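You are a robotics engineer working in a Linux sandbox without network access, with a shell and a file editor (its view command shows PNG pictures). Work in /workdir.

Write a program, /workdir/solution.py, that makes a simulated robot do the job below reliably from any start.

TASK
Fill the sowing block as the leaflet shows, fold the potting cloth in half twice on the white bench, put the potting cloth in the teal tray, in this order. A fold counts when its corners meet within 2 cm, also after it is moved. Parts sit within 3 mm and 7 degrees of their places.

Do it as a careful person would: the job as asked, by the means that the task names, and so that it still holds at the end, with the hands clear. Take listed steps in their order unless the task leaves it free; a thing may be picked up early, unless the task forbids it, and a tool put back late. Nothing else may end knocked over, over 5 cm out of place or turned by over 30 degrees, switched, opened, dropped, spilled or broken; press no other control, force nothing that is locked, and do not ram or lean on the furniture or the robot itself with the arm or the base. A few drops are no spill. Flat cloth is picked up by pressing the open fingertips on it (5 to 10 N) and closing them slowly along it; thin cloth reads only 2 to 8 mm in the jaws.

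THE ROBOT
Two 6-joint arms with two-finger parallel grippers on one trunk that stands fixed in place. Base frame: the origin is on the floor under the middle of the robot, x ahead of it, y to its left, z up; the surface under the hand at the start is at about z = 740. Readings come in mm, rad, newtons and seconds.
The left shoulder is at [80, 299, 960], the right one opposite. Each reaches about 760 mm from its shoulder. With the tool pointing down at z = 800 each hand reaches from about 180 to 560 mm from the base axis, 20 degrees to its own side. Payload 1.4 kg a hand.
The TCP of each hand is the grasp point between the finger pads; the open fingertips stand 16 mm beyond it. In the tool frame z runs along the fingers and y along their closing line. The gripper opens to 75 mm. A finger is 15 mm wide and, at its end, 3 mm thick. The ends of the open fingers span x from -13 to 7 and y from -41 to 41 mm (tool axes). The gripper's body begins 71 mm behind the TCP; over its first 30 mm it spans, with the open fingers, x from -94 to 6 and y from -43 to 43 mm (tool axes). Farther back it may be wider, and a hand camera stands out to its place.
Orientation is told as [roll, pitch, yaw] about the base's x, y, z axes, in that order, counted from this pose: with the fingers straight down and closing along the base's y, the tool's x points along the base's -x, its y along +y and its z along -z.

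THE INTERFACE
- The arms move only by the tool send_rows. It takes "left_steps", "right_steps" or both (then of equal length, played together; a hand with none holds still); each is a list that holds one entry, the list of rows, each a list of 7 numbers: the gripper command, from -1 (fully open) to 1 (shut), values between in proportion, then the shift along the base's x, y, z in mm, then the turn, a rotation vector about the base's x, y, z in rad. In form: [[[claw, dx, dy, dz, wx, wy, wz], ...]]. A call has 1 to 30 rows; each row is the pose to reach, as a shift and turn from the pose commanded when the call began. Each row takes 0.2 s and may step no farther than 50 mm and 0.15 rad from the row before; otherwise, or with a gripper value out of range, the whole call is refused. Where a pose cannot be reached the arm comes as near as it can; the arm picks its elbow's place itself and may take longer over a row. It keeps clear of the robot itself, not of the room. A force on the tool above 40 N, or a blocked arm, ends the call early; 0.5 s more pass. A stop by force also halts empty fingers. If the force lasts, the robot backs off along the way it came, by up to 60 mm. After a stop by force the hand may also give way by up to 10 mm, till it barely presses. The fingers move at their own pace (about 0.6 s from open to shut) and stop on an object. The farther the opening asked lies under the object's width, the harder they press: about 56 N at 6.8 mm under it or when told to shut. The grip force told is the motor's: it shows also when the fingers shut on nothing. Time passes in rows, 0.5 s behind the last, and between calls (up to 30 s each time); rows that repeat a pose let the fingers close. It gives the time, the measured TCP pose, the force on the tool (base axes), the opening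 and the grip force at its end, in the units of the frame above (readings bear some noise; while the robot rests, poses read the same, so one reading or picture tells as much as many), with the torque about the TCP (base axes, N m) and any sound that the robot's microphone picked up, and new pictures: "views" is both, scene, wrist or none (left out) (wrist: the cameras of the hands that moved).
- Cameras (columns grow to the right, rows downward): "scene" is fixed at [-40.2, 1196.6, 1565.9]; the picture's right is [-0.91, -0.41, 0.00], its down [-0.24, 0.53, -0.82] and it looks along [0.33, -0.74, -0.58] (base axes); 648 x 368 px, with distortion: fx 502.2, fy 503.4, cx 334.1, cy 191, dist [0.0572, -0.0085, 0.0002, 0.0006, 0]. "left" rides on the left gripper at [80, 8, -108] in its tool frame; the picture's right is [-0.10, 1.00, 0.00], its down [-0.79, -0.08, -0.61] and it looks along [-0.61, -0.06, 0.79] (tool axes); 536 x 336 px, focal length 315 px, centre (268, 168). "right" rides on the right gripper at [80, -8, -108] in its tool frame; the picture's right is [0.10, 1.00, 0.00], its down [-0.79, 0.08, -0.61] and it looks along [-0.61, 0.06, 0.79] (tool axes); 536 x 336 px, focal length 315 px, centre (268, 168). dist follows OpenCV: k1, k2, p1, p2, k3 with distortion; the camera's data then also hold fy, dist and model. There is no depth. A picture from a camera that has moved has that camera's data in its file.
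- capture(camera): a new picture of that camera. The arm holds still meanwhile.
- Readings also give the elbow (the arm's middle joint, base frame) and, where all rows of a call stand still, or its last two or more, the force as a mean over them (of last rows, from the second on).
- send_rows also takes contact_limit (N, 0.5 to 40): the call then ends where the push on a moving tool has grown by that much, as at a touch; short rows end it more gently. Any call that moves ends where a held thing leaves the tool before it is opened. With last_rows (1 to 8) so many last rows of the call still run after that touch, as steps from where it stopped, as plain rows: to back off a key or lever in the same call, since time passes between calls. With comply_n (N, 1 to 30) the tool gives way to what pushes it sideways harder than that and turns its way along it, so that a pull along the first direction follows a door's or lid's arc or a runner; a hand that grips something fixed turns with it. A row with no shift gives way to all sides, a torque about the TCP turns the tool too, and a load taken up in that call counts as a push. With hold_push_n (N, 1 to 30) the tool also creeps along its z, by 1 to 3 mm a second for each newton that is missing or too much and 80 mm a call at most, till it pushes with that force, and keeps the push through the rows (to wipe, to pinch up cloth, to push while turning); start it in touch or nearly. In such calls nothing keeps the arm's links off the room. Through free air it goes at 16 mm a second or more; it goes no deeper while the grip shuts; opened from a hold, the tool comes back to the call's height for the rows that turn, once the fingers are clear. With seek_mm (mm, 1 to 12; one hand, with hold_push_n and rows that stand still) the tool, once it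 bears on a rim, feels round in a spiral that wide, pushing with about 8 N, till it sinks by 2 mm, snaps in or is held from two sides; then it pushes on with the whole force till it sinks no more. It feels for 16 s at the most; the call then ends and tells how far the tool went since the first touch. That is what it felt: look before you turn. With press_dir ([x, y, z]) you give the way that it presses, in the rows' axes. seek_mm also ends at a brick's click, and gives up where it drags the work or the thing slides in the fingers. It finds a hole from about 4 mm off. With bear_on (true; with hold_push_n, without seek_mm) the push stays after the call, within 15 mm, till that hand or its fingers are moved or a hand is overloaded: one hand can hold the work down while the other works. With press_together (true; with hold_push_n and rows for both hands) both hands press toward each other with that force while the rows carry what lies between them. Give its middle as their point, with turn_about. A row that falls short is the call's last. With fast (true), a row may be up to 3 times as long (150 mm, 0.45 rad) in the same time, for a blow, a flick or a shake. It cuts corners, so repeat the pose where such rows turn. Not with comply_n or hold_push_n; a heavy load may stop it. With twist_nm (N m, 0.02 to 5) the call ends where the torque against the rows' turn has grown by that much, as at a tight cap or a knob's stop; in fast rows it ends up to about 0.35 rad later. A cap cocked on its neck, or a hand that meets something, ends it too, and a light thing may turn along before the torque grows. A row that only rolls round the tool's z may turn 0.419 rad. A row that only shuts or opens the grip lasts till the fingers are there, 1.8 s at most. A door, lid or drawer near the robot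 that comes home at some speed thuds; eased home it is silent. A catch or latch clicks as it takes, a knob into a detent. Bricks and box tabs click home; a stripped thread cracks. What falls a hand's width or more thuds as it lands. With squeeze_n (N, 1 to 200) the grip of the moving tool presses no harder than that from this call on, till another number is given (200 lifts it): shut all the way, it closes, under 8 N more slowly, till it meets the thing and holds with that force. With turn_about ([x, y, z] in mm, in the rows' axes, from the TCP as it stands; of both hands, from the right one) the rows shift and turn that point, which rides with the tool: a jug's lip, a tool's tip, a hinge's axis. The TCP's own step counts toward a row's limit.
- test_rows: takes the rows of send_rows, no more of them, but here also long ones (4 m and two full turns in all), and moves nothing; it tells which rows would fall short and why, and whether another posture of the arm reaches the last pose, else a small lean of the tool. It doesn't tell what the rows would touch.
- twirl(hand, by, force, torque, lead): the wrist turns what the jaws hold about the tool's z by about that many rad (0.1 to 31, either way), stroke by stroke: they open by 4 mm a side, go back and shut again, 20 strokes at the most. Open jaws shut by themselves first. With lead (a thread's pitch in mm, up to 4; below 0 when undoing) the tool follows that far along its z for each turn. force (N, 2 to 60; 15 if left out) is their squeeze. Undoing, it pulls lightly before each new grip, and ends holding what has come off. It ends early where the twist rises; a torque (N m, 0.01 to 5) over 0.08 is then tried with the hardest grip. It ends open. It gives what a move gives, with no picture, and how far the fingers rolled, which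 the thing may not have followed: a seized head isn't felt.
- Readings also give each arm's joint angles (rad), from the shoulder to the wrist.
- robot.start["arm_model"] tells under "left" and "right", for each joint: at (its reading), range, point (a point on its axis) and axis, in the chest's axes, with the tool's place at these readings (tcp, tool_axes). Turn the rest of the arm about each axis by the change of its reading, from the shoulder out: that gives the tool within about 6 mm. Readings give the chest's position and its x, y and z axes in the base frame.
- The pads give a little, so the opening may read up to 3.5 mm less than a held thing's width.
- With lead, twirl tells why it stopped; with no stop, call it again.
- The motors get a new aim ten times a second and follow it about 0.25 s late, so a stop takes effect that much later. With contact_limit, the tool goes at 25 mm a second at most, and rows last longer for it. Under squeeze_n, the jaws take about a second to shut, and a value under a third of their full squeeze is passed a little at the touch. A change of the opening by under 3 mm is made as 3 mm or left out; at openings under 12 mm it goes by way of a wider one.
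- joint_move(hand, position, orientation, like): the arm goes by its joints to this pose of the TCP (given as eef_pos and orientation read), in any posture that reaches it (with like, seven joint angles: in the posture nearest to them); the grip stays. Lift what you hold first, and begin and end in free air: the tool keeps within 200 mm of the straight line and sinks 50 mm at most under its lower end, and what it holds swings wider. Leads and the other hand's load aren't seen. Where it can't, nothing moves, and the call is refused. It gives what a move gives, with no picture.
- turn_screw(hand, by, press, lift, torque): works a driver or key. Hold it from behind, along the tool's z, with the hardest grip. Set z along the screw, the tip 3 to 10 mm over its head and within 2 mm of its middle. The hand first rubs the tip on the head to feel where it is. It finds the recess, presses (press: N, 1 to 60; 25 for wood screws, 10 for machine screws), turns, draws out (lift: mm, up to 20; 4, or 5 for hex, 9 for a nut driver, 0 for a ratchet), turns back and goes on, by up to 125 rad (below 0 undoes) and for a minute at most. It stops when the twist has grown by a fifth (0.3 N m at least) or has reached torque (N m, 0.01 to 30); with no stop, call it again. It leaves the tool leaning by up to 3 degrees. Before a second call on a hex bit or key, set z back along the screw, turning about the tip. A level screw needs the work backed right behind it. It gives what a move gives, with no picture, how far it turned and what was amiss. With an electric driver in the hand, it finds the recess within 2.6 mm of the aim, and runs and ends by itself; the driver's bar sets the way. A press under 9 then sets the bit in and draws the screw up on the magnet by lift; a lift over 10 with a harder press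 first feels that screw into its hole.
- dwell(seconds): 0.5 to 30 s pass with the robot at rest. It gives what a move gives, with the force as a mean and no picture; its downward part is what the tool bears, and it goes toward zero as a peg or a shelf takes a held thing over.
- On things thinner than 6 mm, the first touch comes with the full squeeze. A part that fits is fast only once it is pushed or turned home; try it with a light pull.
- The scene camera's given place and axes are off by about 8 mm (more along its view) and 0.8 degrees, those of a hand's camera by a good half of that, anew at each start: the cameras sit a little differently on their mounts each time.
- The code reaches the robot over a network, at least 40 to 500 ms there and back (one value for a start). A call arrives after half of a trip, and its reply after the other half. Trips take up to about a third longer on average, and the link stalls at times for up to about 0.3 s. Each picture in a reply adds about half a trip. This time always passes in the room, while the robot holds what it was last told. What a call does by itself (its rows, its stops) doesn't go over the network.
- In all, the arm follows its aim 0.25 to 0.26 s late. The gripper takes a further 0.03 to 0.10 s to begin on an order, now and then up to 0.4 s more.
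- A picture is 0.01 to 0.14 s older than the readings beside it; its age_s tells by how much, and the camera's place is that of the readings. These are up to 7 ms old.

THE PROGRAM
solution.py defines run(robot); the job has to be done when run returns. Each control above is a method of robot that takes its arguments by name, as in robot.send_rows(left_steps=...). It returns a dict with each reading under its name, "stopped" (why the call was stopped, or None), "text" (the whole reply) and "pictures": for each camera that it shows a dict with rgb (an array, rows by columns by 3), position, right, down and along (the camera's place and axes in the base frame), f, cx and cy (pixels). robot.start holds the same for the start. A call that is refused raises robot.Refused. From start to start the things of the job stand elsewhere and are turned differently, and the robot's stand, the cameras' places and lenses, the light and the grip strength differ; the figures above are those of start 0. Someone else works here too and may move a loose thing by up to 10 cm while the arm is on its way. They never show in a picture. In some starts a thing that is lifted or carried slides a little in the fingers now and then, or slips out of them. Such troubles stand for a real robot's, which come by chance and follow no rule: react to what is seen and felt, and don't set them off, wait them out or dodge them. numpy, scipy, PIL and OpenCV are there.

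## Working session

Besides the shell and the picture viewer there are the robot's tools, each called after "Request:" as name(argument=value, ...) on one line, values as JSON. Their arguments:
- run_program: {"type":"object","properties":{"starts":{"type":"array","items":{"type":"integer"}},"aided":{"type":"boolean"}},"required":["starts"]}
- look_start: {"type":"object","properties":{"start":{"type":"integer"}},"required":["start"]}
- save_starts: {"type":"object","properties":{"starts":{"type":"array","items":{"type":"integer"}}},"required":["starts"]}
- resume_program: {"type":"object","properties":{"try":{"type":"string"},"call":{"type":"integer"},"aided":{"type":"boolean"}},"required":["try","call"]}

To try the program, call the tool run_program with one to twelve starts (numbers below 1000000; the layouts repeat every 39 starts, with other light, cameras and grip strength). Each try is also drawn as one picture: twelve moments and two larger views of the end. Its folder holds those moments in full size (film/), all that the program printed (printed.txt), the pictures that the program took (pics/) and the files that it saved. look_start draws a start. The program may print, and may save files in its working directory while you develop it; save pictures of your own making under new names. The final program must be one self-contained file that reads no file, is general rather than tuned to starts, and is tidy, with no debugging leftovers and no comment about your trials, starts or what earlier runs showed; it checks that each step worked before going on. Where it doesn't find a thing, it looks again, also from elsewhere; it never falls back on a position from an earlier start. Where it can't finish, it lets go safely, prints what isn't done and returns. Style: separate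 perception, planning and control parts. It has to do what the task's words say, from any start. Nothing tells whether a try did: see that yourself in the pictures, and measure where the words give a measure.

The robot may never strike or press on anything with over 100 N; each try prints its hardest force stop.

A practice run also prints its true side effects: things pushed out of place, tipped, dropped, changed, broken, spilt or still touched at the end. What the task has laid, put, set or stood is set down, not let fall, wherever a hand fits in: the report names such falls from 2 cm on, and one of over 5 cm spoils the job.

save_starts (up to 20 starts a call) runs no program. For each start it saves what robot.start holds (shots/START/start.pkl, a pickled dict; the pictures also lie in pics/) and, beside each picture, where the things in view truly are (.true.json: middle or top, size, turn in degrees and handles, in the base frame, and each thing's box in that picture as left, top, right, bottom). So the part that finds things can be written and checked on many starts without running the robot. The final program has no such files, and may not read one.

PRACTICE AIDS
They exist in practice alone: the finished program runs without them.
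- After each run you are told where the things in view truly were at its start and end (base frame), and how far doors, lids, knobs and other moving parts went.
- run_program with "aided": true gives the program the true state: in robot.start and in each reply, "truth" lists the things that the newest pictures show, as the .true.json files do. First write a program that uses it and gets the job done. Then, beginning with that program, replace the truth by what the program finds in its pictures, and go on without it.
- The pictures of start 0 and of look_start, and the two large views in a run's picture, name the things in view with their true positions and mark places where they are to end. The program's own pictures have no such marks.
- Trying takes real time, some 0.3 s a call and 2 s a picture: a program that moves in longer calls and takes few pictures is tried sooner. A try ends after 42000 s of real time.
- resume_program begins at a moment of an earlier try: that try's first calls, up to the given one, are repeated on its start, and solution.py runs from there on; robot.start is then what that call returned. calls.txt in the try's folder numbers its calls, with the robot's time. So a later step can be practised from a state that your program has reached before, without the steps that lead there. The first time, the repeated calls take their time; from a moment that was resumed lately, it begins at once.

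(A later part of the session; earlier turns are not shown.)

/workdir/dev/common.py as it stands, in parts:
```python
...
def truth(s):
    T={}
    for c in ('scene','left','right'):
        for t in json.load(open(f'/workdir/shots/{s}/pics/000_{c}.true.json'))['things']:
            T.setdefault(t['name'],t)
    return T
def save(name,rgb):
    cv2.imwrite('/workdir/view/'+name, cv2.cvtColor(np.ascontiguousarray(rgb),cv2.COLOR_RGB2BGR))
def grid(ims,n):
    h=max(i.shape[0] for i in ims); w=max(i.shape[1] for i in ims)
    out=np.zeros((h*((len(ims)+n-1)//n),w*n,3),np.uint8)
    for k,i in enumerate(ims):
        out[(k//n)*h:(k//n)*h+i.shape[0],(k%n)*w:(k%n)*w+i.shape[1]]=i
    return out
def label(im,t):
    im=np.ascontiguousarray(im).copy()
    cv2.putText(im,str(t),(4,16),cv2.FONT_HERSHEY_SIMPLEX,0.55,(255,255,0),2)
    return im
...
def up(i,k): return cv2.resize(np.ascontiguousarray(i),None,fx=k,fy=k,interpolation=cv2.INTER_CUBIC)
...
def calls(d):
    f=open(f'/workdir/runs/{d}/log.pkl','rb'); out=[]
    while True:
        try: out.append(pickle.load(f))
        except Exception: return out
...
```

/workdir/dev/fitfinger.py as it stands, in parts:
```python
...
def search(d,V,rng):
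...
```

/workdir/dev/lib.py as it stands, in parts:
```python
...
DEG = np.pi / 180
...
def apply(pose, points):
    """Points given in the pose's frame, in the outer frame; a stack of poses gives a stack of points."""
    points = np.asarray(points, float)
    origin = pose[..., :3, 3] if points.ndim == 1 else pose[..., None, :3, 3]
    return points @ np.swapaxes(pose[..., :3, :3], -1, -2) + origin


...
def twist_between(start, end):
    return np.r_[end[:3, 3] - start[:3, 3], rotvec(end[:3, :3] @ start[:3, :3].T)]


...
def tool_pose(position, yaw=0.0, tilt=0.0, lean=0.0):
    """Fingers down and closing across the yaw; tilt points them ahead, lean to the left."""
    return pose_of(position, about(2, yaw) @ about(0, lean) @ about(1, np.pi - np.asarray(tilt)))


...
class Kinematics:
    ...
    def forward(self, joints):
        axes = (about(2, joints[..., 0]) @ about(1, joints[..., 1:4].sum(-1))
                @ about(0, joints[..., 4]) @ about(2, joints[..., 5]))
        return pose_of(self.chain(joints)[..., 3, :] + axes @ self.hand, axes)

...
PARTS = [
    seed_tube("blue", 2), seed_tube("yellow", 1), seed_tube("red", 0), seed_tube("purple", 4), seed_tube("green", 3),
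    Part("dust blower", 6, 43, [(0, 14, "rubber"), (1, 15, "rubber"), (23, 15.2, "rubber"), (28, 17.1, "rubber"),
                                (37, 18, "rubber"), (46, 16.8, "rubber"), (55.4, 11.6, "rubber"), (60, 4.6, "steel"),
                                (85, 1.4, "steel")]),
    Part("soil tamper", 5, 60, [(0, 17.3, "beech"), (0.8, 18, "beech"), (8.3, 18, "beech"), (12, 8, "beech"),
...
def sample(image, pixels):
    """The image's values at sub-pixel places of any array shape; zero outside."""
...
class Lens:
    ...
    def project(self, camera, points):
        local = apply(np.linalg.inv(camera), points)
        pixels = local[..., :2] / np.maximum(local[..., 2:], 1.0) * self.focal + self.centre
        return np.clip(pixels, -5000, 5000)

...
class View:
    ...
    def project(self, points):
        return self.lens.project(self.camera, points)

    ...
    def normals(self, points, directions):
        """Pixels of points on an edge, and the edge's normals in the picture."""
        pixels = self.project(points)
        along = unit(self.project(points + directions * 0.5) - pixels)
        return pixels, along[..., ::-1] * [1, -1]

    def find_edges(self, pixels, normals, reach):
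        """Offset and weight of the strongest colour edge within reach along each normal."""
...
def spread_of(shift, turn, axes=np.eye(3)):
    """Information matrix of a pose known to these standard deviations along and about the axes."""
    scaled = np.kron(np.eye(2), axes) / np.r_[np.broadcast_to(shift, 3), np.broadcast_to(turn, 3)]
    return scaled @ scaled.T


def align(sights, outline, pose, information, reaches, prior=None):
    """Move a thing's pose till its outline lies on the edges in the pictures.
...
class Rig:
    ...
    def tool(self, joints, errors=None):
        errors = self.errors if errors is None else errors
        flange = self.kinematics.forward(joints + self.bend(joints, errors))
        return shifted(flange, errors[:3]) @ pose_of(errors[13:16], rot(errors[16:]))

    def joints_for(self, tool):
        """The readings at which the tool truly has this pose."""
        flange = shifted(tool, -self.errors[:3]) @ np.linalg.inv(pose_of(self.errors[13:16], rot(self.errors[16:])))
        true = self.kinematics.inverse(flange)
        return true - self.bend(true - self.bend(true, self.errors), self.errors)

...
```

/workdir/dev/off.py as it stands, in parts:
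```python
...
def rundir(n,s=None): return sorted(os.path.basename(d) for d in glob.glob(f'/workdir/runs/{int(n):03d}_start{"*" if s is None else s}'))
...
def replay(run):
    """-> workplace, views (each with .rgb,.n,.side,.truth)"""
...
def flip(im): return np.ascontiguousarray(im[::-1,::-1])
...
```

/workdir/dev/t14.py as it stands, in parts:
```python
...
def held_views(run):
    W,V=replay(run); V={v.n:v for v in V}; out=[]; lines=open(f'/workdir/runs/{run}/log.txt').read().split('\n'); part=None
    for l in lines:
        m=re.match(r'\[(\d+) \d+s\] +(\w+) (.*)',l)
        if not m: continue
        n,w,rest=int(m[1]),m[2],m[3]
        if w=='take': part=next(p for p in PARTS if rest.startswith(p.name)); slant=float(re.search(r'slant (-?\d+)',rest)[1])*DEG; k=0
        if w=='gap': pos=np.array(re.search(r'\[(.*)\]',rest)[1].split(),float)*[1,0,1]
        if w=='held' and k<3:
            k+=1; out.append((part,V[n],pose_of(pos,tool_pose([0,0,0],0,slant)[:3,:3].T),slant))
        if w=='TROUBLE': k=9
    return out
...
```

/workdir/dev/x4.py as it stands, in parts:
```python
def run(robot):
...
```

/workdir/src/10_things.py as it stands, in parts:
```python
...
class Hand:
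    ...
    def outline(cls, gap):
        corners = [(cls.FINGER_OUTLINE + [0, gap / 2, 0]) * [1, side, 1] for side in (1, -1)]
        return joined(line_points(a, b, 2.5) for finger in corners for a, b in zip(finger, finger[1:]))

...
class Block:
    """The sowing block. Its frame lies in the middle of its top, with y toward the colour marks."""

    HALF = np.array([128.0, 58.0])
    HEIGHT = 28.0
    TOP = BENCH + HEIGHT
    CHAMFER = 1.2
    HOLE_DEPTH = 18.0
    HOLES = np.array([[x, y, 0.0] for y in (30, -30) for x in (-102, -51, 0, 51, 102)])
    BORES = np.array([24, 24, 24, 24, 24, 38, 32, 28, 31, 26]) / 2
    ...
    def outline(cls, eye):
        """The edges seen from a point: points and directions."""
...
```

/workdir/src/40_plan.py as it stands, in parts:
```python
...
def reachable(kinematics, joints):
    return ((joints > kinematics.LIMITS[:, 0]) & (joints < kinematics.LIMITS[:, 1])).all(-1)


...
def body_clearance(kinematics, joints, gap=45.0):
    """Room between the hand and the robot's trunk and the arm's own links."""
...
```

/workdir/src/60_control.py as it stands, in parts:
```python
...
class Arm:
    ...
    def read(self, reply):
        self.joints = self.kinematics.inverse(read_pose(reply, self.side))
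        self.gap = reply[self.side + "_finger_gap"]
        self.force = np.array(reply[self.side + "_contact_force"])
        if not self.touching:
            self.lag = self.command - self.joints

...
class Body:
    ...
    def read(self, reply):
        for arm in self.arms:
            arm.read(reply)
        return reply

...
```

```bash
cd /workdir/dev && cat > pic.py <<'E'
"""pic.py RUN n1 mN[:tag] RUN2 ... : raw pictures of those calls (or marks, with prefix m) -> view/a.png"""
import sys,glob; from common import *
ims=[]
for a in sys.argv[1:]:
    if '_start' in a: run=a; L=None
    elif a[0]=='m':
        n,_,t=a[1:].partition(':')
        for f in sorted(glob.glob(f'/workdir/runs/{run}/m{int(n):04d}_{t}*.jpg')): ims.append(label(cv2.imread(f)[...,::-1],run[9:]+' '+f.split('/')[-1][:-4]))
    else:
        L=L or calls(run)
        for c,p in L[int(a)][2]['pictures'].items(): ims.append(label(p['rgb'] if c=='scene' else p['rgb'][::-1,::-1],run[9:]+' '+a+c))
save('a.png',grid(ims,3 if len(ims)>4 else 2))
E
python3 pic.py 020_start16 m129 m167 020_start36 m197 m141:held 020_start7 m345 020_start23 m145:block m262 020_start30 m152 020_start12 m80:held
```

```text
(no output)
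```

View /workdir/view/a.png

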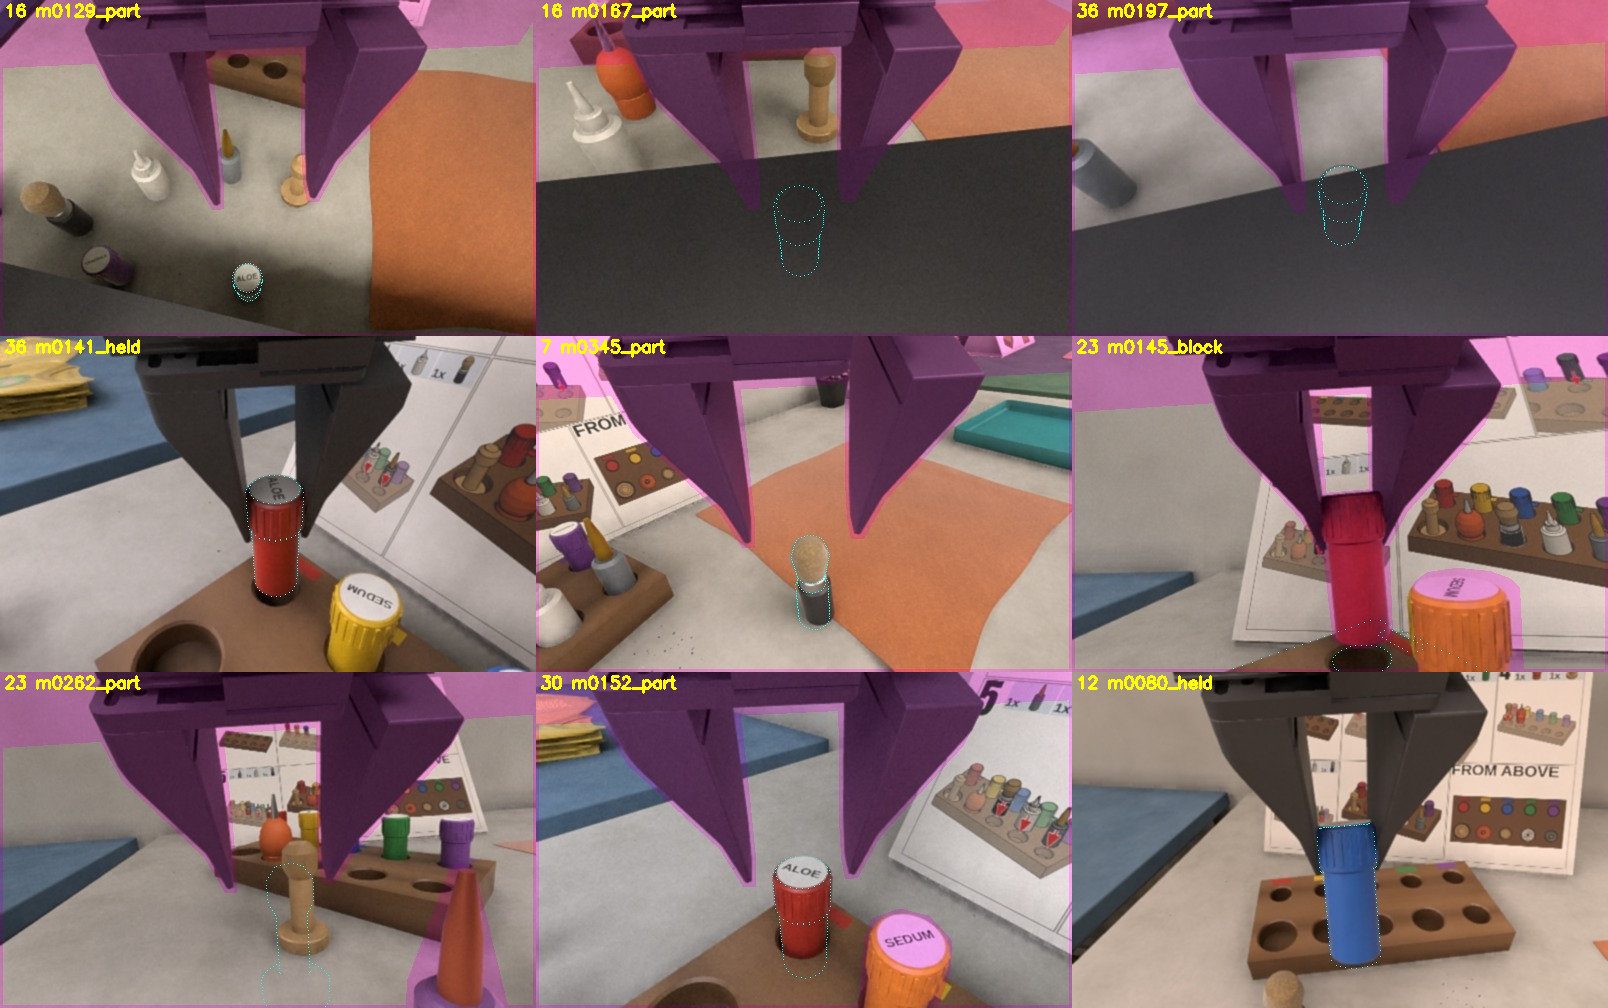

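```bash
cd /workdir/dev && cat > tt.py <<'E'
"""tt.py RUN : truth changes of unheld things"""
import sys; from common import *
for run in sys.argv[1:]:
    L=calls(run); last={}; gap=75
    for i,(n,k,r) in enumerate(L):
        gap=r.get('left_finger_gap',gap); p=r.get('left_eef_pos',None) or p
        for t in r.get('truth',[]):
            c=np.array(t['centre']); o=last.get(t['name'])
            if o is not None and np.linalg.norm(c-o[0])>3 and c[2]<790 and o[0][2]<790 and 'leaflet' not in t['name'] and np.linalg.norm(c-p)>45 and abs(c[2]-o[0][2])<3: print(run,t['name'],o[1],o[0],'->',i,c,t.get('tilt'),'tcp',p)
            last[t['name']]=(c,i)
E
python3 tt.py $(ls ../runs | grep -E "^0(19|20)"); grep -A8 "take soil" ../runs/020_start23/log.txt | head -n 5 | cut -c1-150
cat > t16.py <<'E'
from off import *
from t14 import held_views
import re
rows=[]
for run in rundir(20):
    W,V=replay(run); V={v.n:v for v in V}; lines=open(f'/workdir/runs/{run}/log.txt').read().split('\n'); b=V[min(V)+46].truth['sowing block'] if 0 else None
    for l in lines:
        m=re.match(r'\[(\d+) \d+s\] +(\w+) (.*)',l)
        if not m: continue
        n,w,rest=int(m[1]),m[2],m[3]
        if w=='take': part=next(p for p in PARTS if rest.startswith(p.name)); slant=float(re.search(r'slant (-?\d+)',rest)[1])*DEG
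        if w=='gap': pos=np.array(re.search(r'\[(.*)\]',rest)[1].split(),float)*[1,0,1]; k=0
        if w=='held':
            k+=1; v=V[n]; t=v.truth[part.name]
            if k==1: rows.append((run[9:],n,part.name[:6],round(slant/DEG),t['tilt']))
print([r for r in rows if r[4]>0])
E
python3 t16.py
```

```text
[255 387s] take soil tamper [458.95 386.89 800.  ] yaw 2 slant 40 room 24 gap 41.0
[258 391s]   refit soil tamper [0.3  1.17 0.08] 0.78 0.89 120
[262 396s]   refit soil tamper [ 7.06 -7.43  0.07] 0.18 0.12 102
[263 399s] TROUBLE the soil tamper is not where it was
[278 420s] found soil tamper [523.02 368.59 740.01] 0.61
[('12', 76, 'blue s', 45, 1), ('12', 135, 'yellow', 45, 1), ('12', 201, 'purple', 50, 1), ('12', 230, 'purple', 55, 1), ('12', 328, 'soil t', 30, 1), ('12', 361, 'seedli', 40, 2), ('12', 391, 'droppe', 40, 1), ('12', 421, 'leaf b', 30, 1), ('16', 108, 'yellow', 10, 1), ('16', 406, 'green ', 0, 1), ('16', 469, 'soil t', 5, 1), ('16', 556, 'leaf b', 0, 1), ('23', 207, 'green ', 30, 1), ('23', 238, 'dust b', 35, 1), ('30', 77, 'blue s', 20, 1), ('30', 195, 'green ', 20, 1), ('30', 279, 'seedli', 20, 1), ('36', 161, 'purple', 20, 1), ('7', 205, 'green ', 35, 1), ('7', 265, 'soil t', 15, 1), ('7', 296, 'seedli', 25, 1)]Traceback (most recent call last):
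  File "/workdir/dev/tt.py", line 8, in <module>
    c=np.array(t['centre']); o=last.get(t['name'])
               ~^^^^^^^^^^
KeyError: 'centre'
```

```bash
cd /workdir/dev && sed -i "s/for t in r.get('truth',\[\]):/for t in [t for t in r.get('truth',[]) if 'centre' in t]:/" tt.py && python3 tt.py $(ls ../runs | grep -E "^0(19|20)"); python3 - <<'E'
from common import *
L=calls('020_start23')
for i in range(255,264):
    n,k,r=L[i]; print(i,n,r.get('time_s'),r.get('left_eef_pos'),[t['centre'] for t in r.get('truth',[]) if t['name']=='soil tamper'])
E
```

```text
020_start23 soil tamper 259 [465. 384. 775.] -> 260 [525. 366. 775.] 0 tcp [453.3, 386.0, 828.3]
255 test_rows None None [[465.0, 384.0, 775.0]]
256 send_rows 390.0 [324.7, 366.9, 942.2] [[465.0, 384.0, 775.0]]
257 dwell 391.1 [324.7, 366.9, 942.2] [[465.0, 384.0, 775.0]]
258 capture None None [[465.0, 384.0, 775.0]]
259 send_rows 392.8 [389.4, 385.8, 906.9] [[465.0, 384.0, 775.0]]
260 send_rows 395.3 [453.3, 386.0, 828.3] [[525.0, 366.0, 775.0]]
261 dwell 396.4 [453.3, 386.0, 828.3] [[525.0, 366.0, 775.0]]
262 capture None None [[525.0, 366.0, 775.0]]
263 send_rows 399.4 [390.9, 387.4, 910.5] [[525.0, 366.0, 775.0]]
```

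```bash
cd /workdir/dev && cat > t17.py <<'E'
from off import *
from t14 import held_views
def zoom(v,outline,T,c,k=5,h=75,w=52):
    p,d=outline(apply(np.linalg.inv(T),v.camera[:3,3])); px,nm=v.normals(apply(T,p),d@T[:3,:3].T); ok=sample(v.free,px)>.99; px,nm=px[ok],nm[ok]; off,wt=v.find_edges(px,nm,1.5)
    c=np.round(v.project(c)).astype(int); x0,y0=np.clip(c[0]-w,0,536-2*w),np.clip(c[1]-h,0,336-2*h); im=up((255*(v.rgb[y0:y0+2*h,x0:x0+2*w]/255.)**.7).astype(np.uint8),k)
    for u,o,t in zip((px-[x0,y0]+.5)*k,off,wt): cv2.circle(im,(int(u[0]),int(u[1])),1,(0,255,0) if abs(o)<.8 and t>.2 else (255,255,0) if t<=.2 else (255,0,255),-1)
    return flip(im)
if __name__=='__main__':
  ims=[]
  for run,n in (('020_start12',80),('020_start30',136),('020_start36',141)):
    part,v,held,sl=next(h for h in held_views(run) if h[1].n==n)
    f=align([(v,v.free)],part.outline,v.tool@held,spread_of([2,.8,2],.1*DEG,v.tool[:3,:3]),(6,4,2,1.5)); print(twist_between(held,np.linalg.inv(v.tool)@f.pose),f.support)
    ims.append(zoom(v,part.outline,f.pose,apply(f.pose,[0,0,30]),h=84))
  save('a.png',grid(ims,3))
E
python3 t17.py
```

```text
[-0.4  -0.08  0.67  0.    0.   -0.  ] 0.6268656716417911
[-1.84 -0.44  0.08 -0.   -0.    0.  ] 0.5972222222222222
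[-2.92  0.49  1.53  0.   -0.   -0.  ] 0.5352112676056338
```

View /workdir/view/a.png

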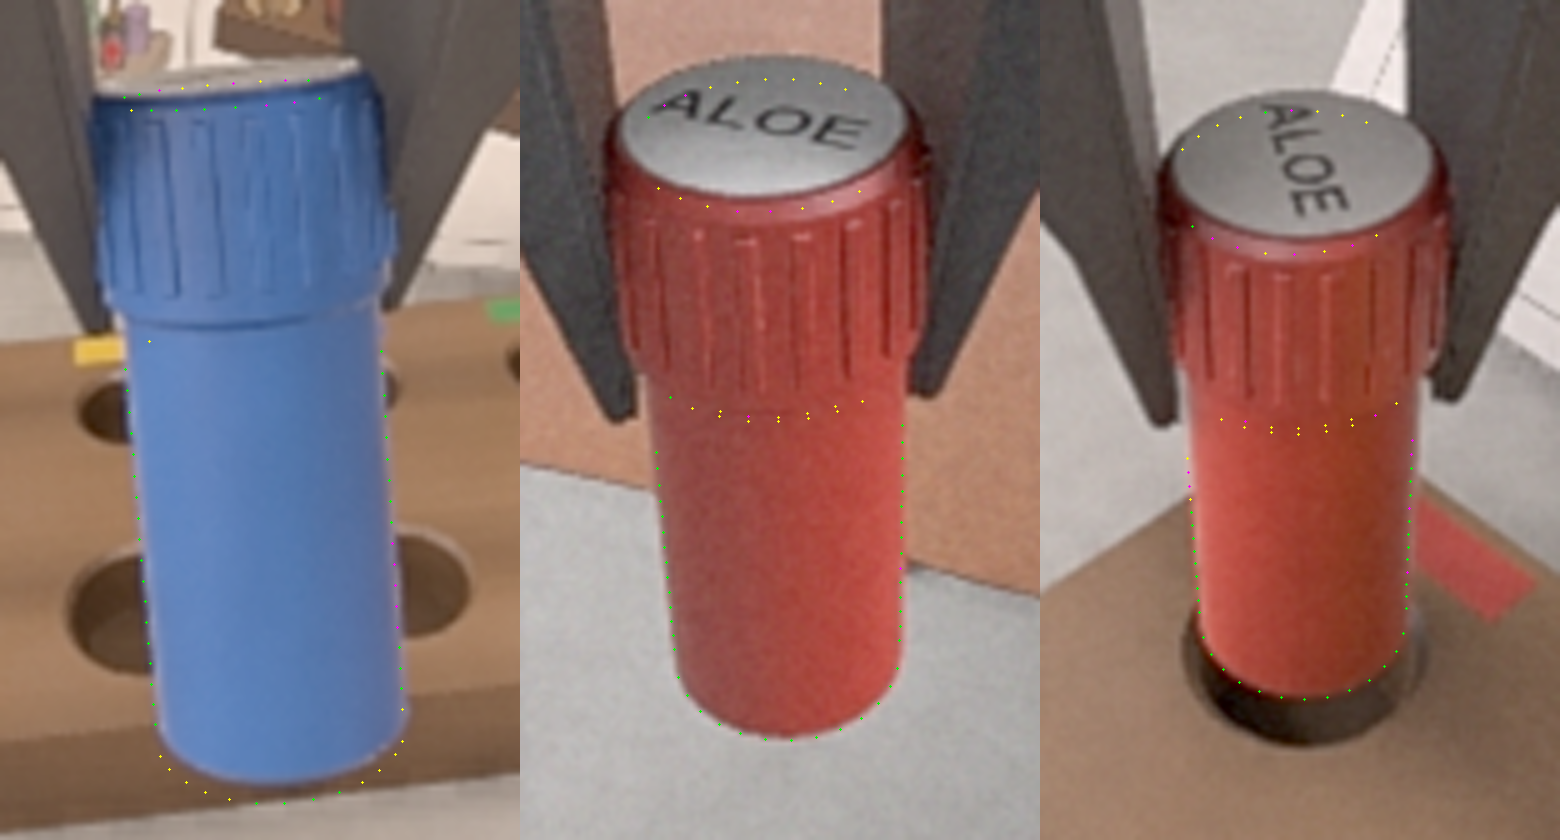

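```bash
cd /workdir/dev && cat > t18.py <<'E'
from off import *
from t17 import zoom
ims=[]
for run,n,cs in (('019_start7',544,(1,)),('020_start36',141,(3,0)),('020_start30',152,(3,))):
    W,V=replay(run); v=next(v for v in V if v.n==n)
    f=align([(v,v.free)],Block.outline,W.block,spread_of(3,.3*DEG),(9,6,4,3,2,1.5))
    for c in cs: ims.append(zoom(v,Block.outline,f.pose,apply(f.pose,Block.CORNERS[c]*[.95,.9,1]),k=4,h=55,w=95))
save('a.png',grid(ims,2))
E
python3 t18.py
```

```text
(no output)
```

View /workdir/view/a.png

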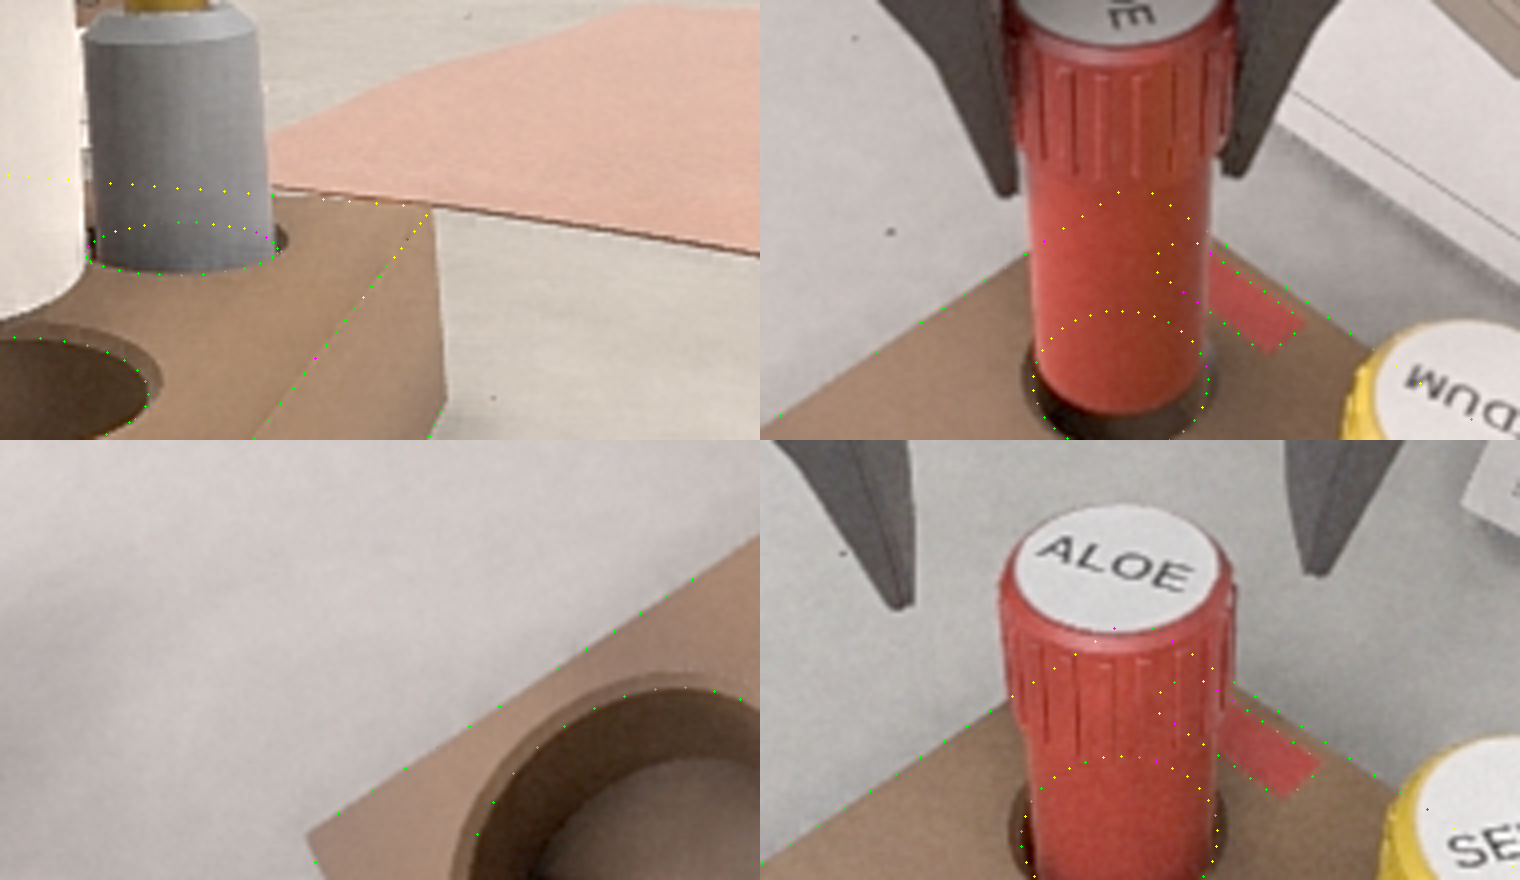

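```bash
cd /workdir/dev && cat > t19.py <<'E'
import re,sys,glob,numpy as np
for f in sorted(glob.glob(f'/workdir/runs/{sys.argv[1]}_*/log.txt')):
    out=[]
    for l in open(f):
        m=re.match(r'\[(\d+) \d+s\] +(\w+) (.*)',l)
        if not m: continue
        w,r=m[2],m[3]; vec=lambda k=0:np.array(re.findall(r'\[(.*?)\]',r)[k].split(),float)
        if w=='take': name=r[:3]; sl=float(re.search(r'slant (-?\d+)',r)[1]); base=np.zeros(2); d=[]
        if w=='held':
            off=base+(vec(1)[:2] if 'SLID' in r else vec()[[0,2]])
            if 'SLID' in r: base=off
        if w=='block': bz=vec()[2]
        if w=='down':
            d.append(vec())
            if len(d)%2==0: t=np.radians(sl); out.append(f"{name}{sl:.0f} up{-off[0]*np.sin(t)-off[1]*np.cos(t):+.1f} m{d[-1][2]-3:+.1f} l{np.hypot(*d[-1][:2]):.1f}")
    print(f[14:25],' | '.join(out))
E
python3 t19.py 020
```

```text
Traceback (most recent call last):
  File "/workdir/dev/t19.py", line 12, in <module>
    if w=='block': bz=vec()[2]
                      ~~~~~^^^
IndexError: index 2 is out of bounds for axis 0 with size 1
```

```bash
cd /workdir/dev && sed -i "/if w=='block'/d" t19.py && python3 t19.py 020
```

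```text
020_start12 blu45 up-0.1 m+14.6 l6.4 | blu45 up+0.1 m+14.4 l5.5 | blu45 up+0.1 m-0.8 l0.7 | yel45 up+0.9 m+0.1 l1.4 | red40 up+0.5 m-0.5 l1.0 | pur50 up+0.6 m+1.7 l4.5 | pur55 up+1.5 m+0.7 l0.4 | gre50 up+1.6 m+3.8 l1.0 | dus30 up+0.5 m+3.8 l2.0 | soi30 up+2.7 m+0.9 l0.5 | see40 up+0.8 m+1.5 l4.7 | dro40 up-0.0 m+0.3 l1.8 | lea30 up+0.4 m-1.2 l1.7
020_start16 blu10 up+2.0 m-0.5 l0.8 | yel10 up+1.6 m+0.6 l1.1 | gre0 up+4.1 m+0.8 l1.6 | dus5 up+0.5 m+0.0 l0.9 | soi5 up+0.4 m+0.9 l2.0 | see0 up+1.4 m-1.5 l1.0 | dro0 up+1.7 m+0.6 l0.9 | lea0 up+0.8 m-1.1 l0.8
020_start23 blu30 up+1.7 m+0.1 l1.0 | yel40 up+0.3 m-0.2 l2.8 | red50 up+1.2 m+2.9 l2.7 | pur20 up+1.7 m+0.1 l0.6 | gre30 up+1.7 m+0.0 l0.6 | dus35 up+1.0 m+0.3 l1.1 | soi40 up+0.3 m+1.7 l6.6 | soi40 up+1.1 m-3.0 l1.8 | see20 up+1.1 m+0.2 l2.2 | dro20 up+2.3 m+1.8 l0.2 | lea25 up+1.5 m+0.2 l0.4
020_start30 blu20 up+1.4 m-0.0 l0.6 | yel20 up+2.4 m+0.2 l1.0 | red20 up+4.8 m-0.5 l0.7 | pur25 up+1.5 m+0.4 l0.6 | gre20 up+3.3 m+0.4 l0.4 | dus5 up+2.6 m-0.2 l0.7 | soi5 up+4.1 m+0.6 l0.5 | see20 up+0.8 m-1.0 l1.6 | dro5 up+2.4 m-0.3 l0.5 | lea5 up+2.0 m+0.1 l0.7
020_start36 blu15 up+2.5 m+0.6 l2.0 | yel20 up+0.7 m-0.0 l1.2 | red15 up+2.3 m-0.8 l0.4 | pur20 up+2.8 m+0.5 l0.6 | dus5 up+2.1 m-0.4 l0.8 | soi5 up+1.3 m-0.6 l1.6 | see20 up+0.9 m-1.5 l0.7 | dro5 up+1.0 m+1.1 l0.8 | lea5 up-0.3 m-3.0 l0.8
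020_start7/ blu30 up+1.4 m+0.3 l0.7 | yel30 up+1.9 m+0.8 l1.3 | red25 up+1.1 m-0.3 l1.5 | pur35 up+2.3 m-0.3 l1.9 | gre35 up+0.1 m-0.1 l1.1 | dus15 up+0.4 m-0.2 l1.4 | soi15 up+1.8 m+0.1 l1.0 | see25 up+0.4 m+1.8 l1.8 | dro30 up+2.3 m-1.2 l1.3
```

```bash
cd /workdir/dev && grep "found purple" ../runs/020_start16/log.txt | tail -n 2; python3 - <<'E'
from off import *
W,V=replay('020_start16'); L=calls('020_start16')
print([ (i,r['text'][:200]) for i,(n,k,r) in enumerate(L) if n=='test_rows' and 'short' in r['text']][:3])
rig=W.left.rig; K=rig.kinematics; print(rig.errors[3:13]/DEG)
P=[181.5,289,790]
for rise,back in ((0,0),(30,14),(60,34),(110,66)):
  print('rise',rise)
  for tilt in (-10,-20,-30,-40,-50):
    row=[]
    for yaw in (-45,-30,-15,0,15,30,45):
        q=rig.joints_for(tool_pose(np.add(P,[back*np.cos(yaw*DEG),back*np.sin(yaw*DEG),rise]),yaw*DEG,tilt*DEG)); row.append(f"{'ok' if reachable(K,q) else 'J'+str(1+np.flatnonzero((q<K.LIMITS[:,0])|(q>K.LIMITS[:,1]))[0])} {body_clearance(K,q,38):3.0f}")
    print(tilt,' | '.join(row),K.forward(q)[:3,3])
E
```

```text
[377 605s] found purple seed tube [182.87 294.93 740.59] 0.4
[393 634s] found purple seed tube [182.93 295.09 740.97] 0.51
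[]
[-1.8  -0.17 -0.75 -0.15 -1.14  2.4   0.32  0.13  0.83 -1.82]
rise 0
-10 ok  -2 | ok  -6 | ok -14 | ok -13 | ok  -1 | ok   5 | ok  -2 [181.76 286.66 789.01]
-20 ok   1 | ok   4 | ok   0 | ok   2 | ok   9 | ok   8 | ok   3 [181.96 286.24 789.89]
-30 ok   3 | ok   8 | ok  10 | ok  12 | ok   9 | ok   7 | ok   5 [182.25 285.98 790.76]
-40 ok   5 | ok   6 | ok   8 | ok   9 | ok   7 | ok   5 | ok   4 [182.65 285.85 791.59]
-50 ok   4 | ok   4 | ok   6 | ok   7 | ok   5 | ok   3 | ok   2 [183.15 285.84 792.33]
rise 30
-10 ok   4 | ok  -8 | ok -14 | ok -12 | ok  -2 | ok  12 | ok  10 [191.99 296.81 818.63]
-20 ok   6 | ok   8 | ok   6 | ok   7 | ok  13 | ok  14 | ok   9 [192.09 296.44 819.5 ]
-30 ok   5 | ok  11 | ok  18 | ok  21 | ok  17 | ok  13 | ok   8 [192.3  296.2  820.37]
-40 ok   4 | ok  10 | ok  16 | ok  20 | ok  16 | ok  12 | ok   8 [192.62 296.08 821.2 ]
-50 ok   3 | ok   9 | ok  15 | ok  19 | ok  15 | ok  11 | ok   7 [193.05 296.07 821.96]
rise 60
-10 ok  14 | ok   7 | ok   4 | ok   6 | ok  12 | ok  21 | ok  25 [206.33 311.33 848.38]
-20 ok  21 | ok  19 | ok  18 | ok  20 | ok  24 | ok  30 | ok  24 [206.37 311.02 849.2 ]
-30 ok  20 | ok  29 | ok  29 | ok  30 | ok  33 | ok  30 | ok  23 [206.51 310.81 850.05]
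-40 ok  19 | ok  28 | ok  35 | ok  36 | ok  35 | ok  29 | ok  22 [206.77 310.7  850.86]
-50 ok  18 | ok  27 | ok  35 | ok  38 | ok  34 | ok  28 | ok  22 [207.13 310.7  851.62]
rise 110
-10 ok  34 | ok  31 | ok  31 | ok  32 | ok  36 | ok  41 | ok  47 [229.13 334.68 898.14]
-20 ok  38 | ok  37 | ok  37 | ok  38 | ok  41 | ok  45 | ok  49 [229.11 334.43 898.91]
-30 ok  40 | ok  39 | ok  39 | ok  40 | ok  43 | ok  46 | ok  49 [229.18 334.25 899.7 ]
-40 ok  39 | J4  36 | J4  33 | J4  33 | J4  36 | ok  41 | ok  47 [229.36 334.17 900.48]
-50 J4  24 | J4  18 | J4  15 | J4  15 | J4  18 | J4  24 | J4  31 [229.65 334.17 901.2 ]
```

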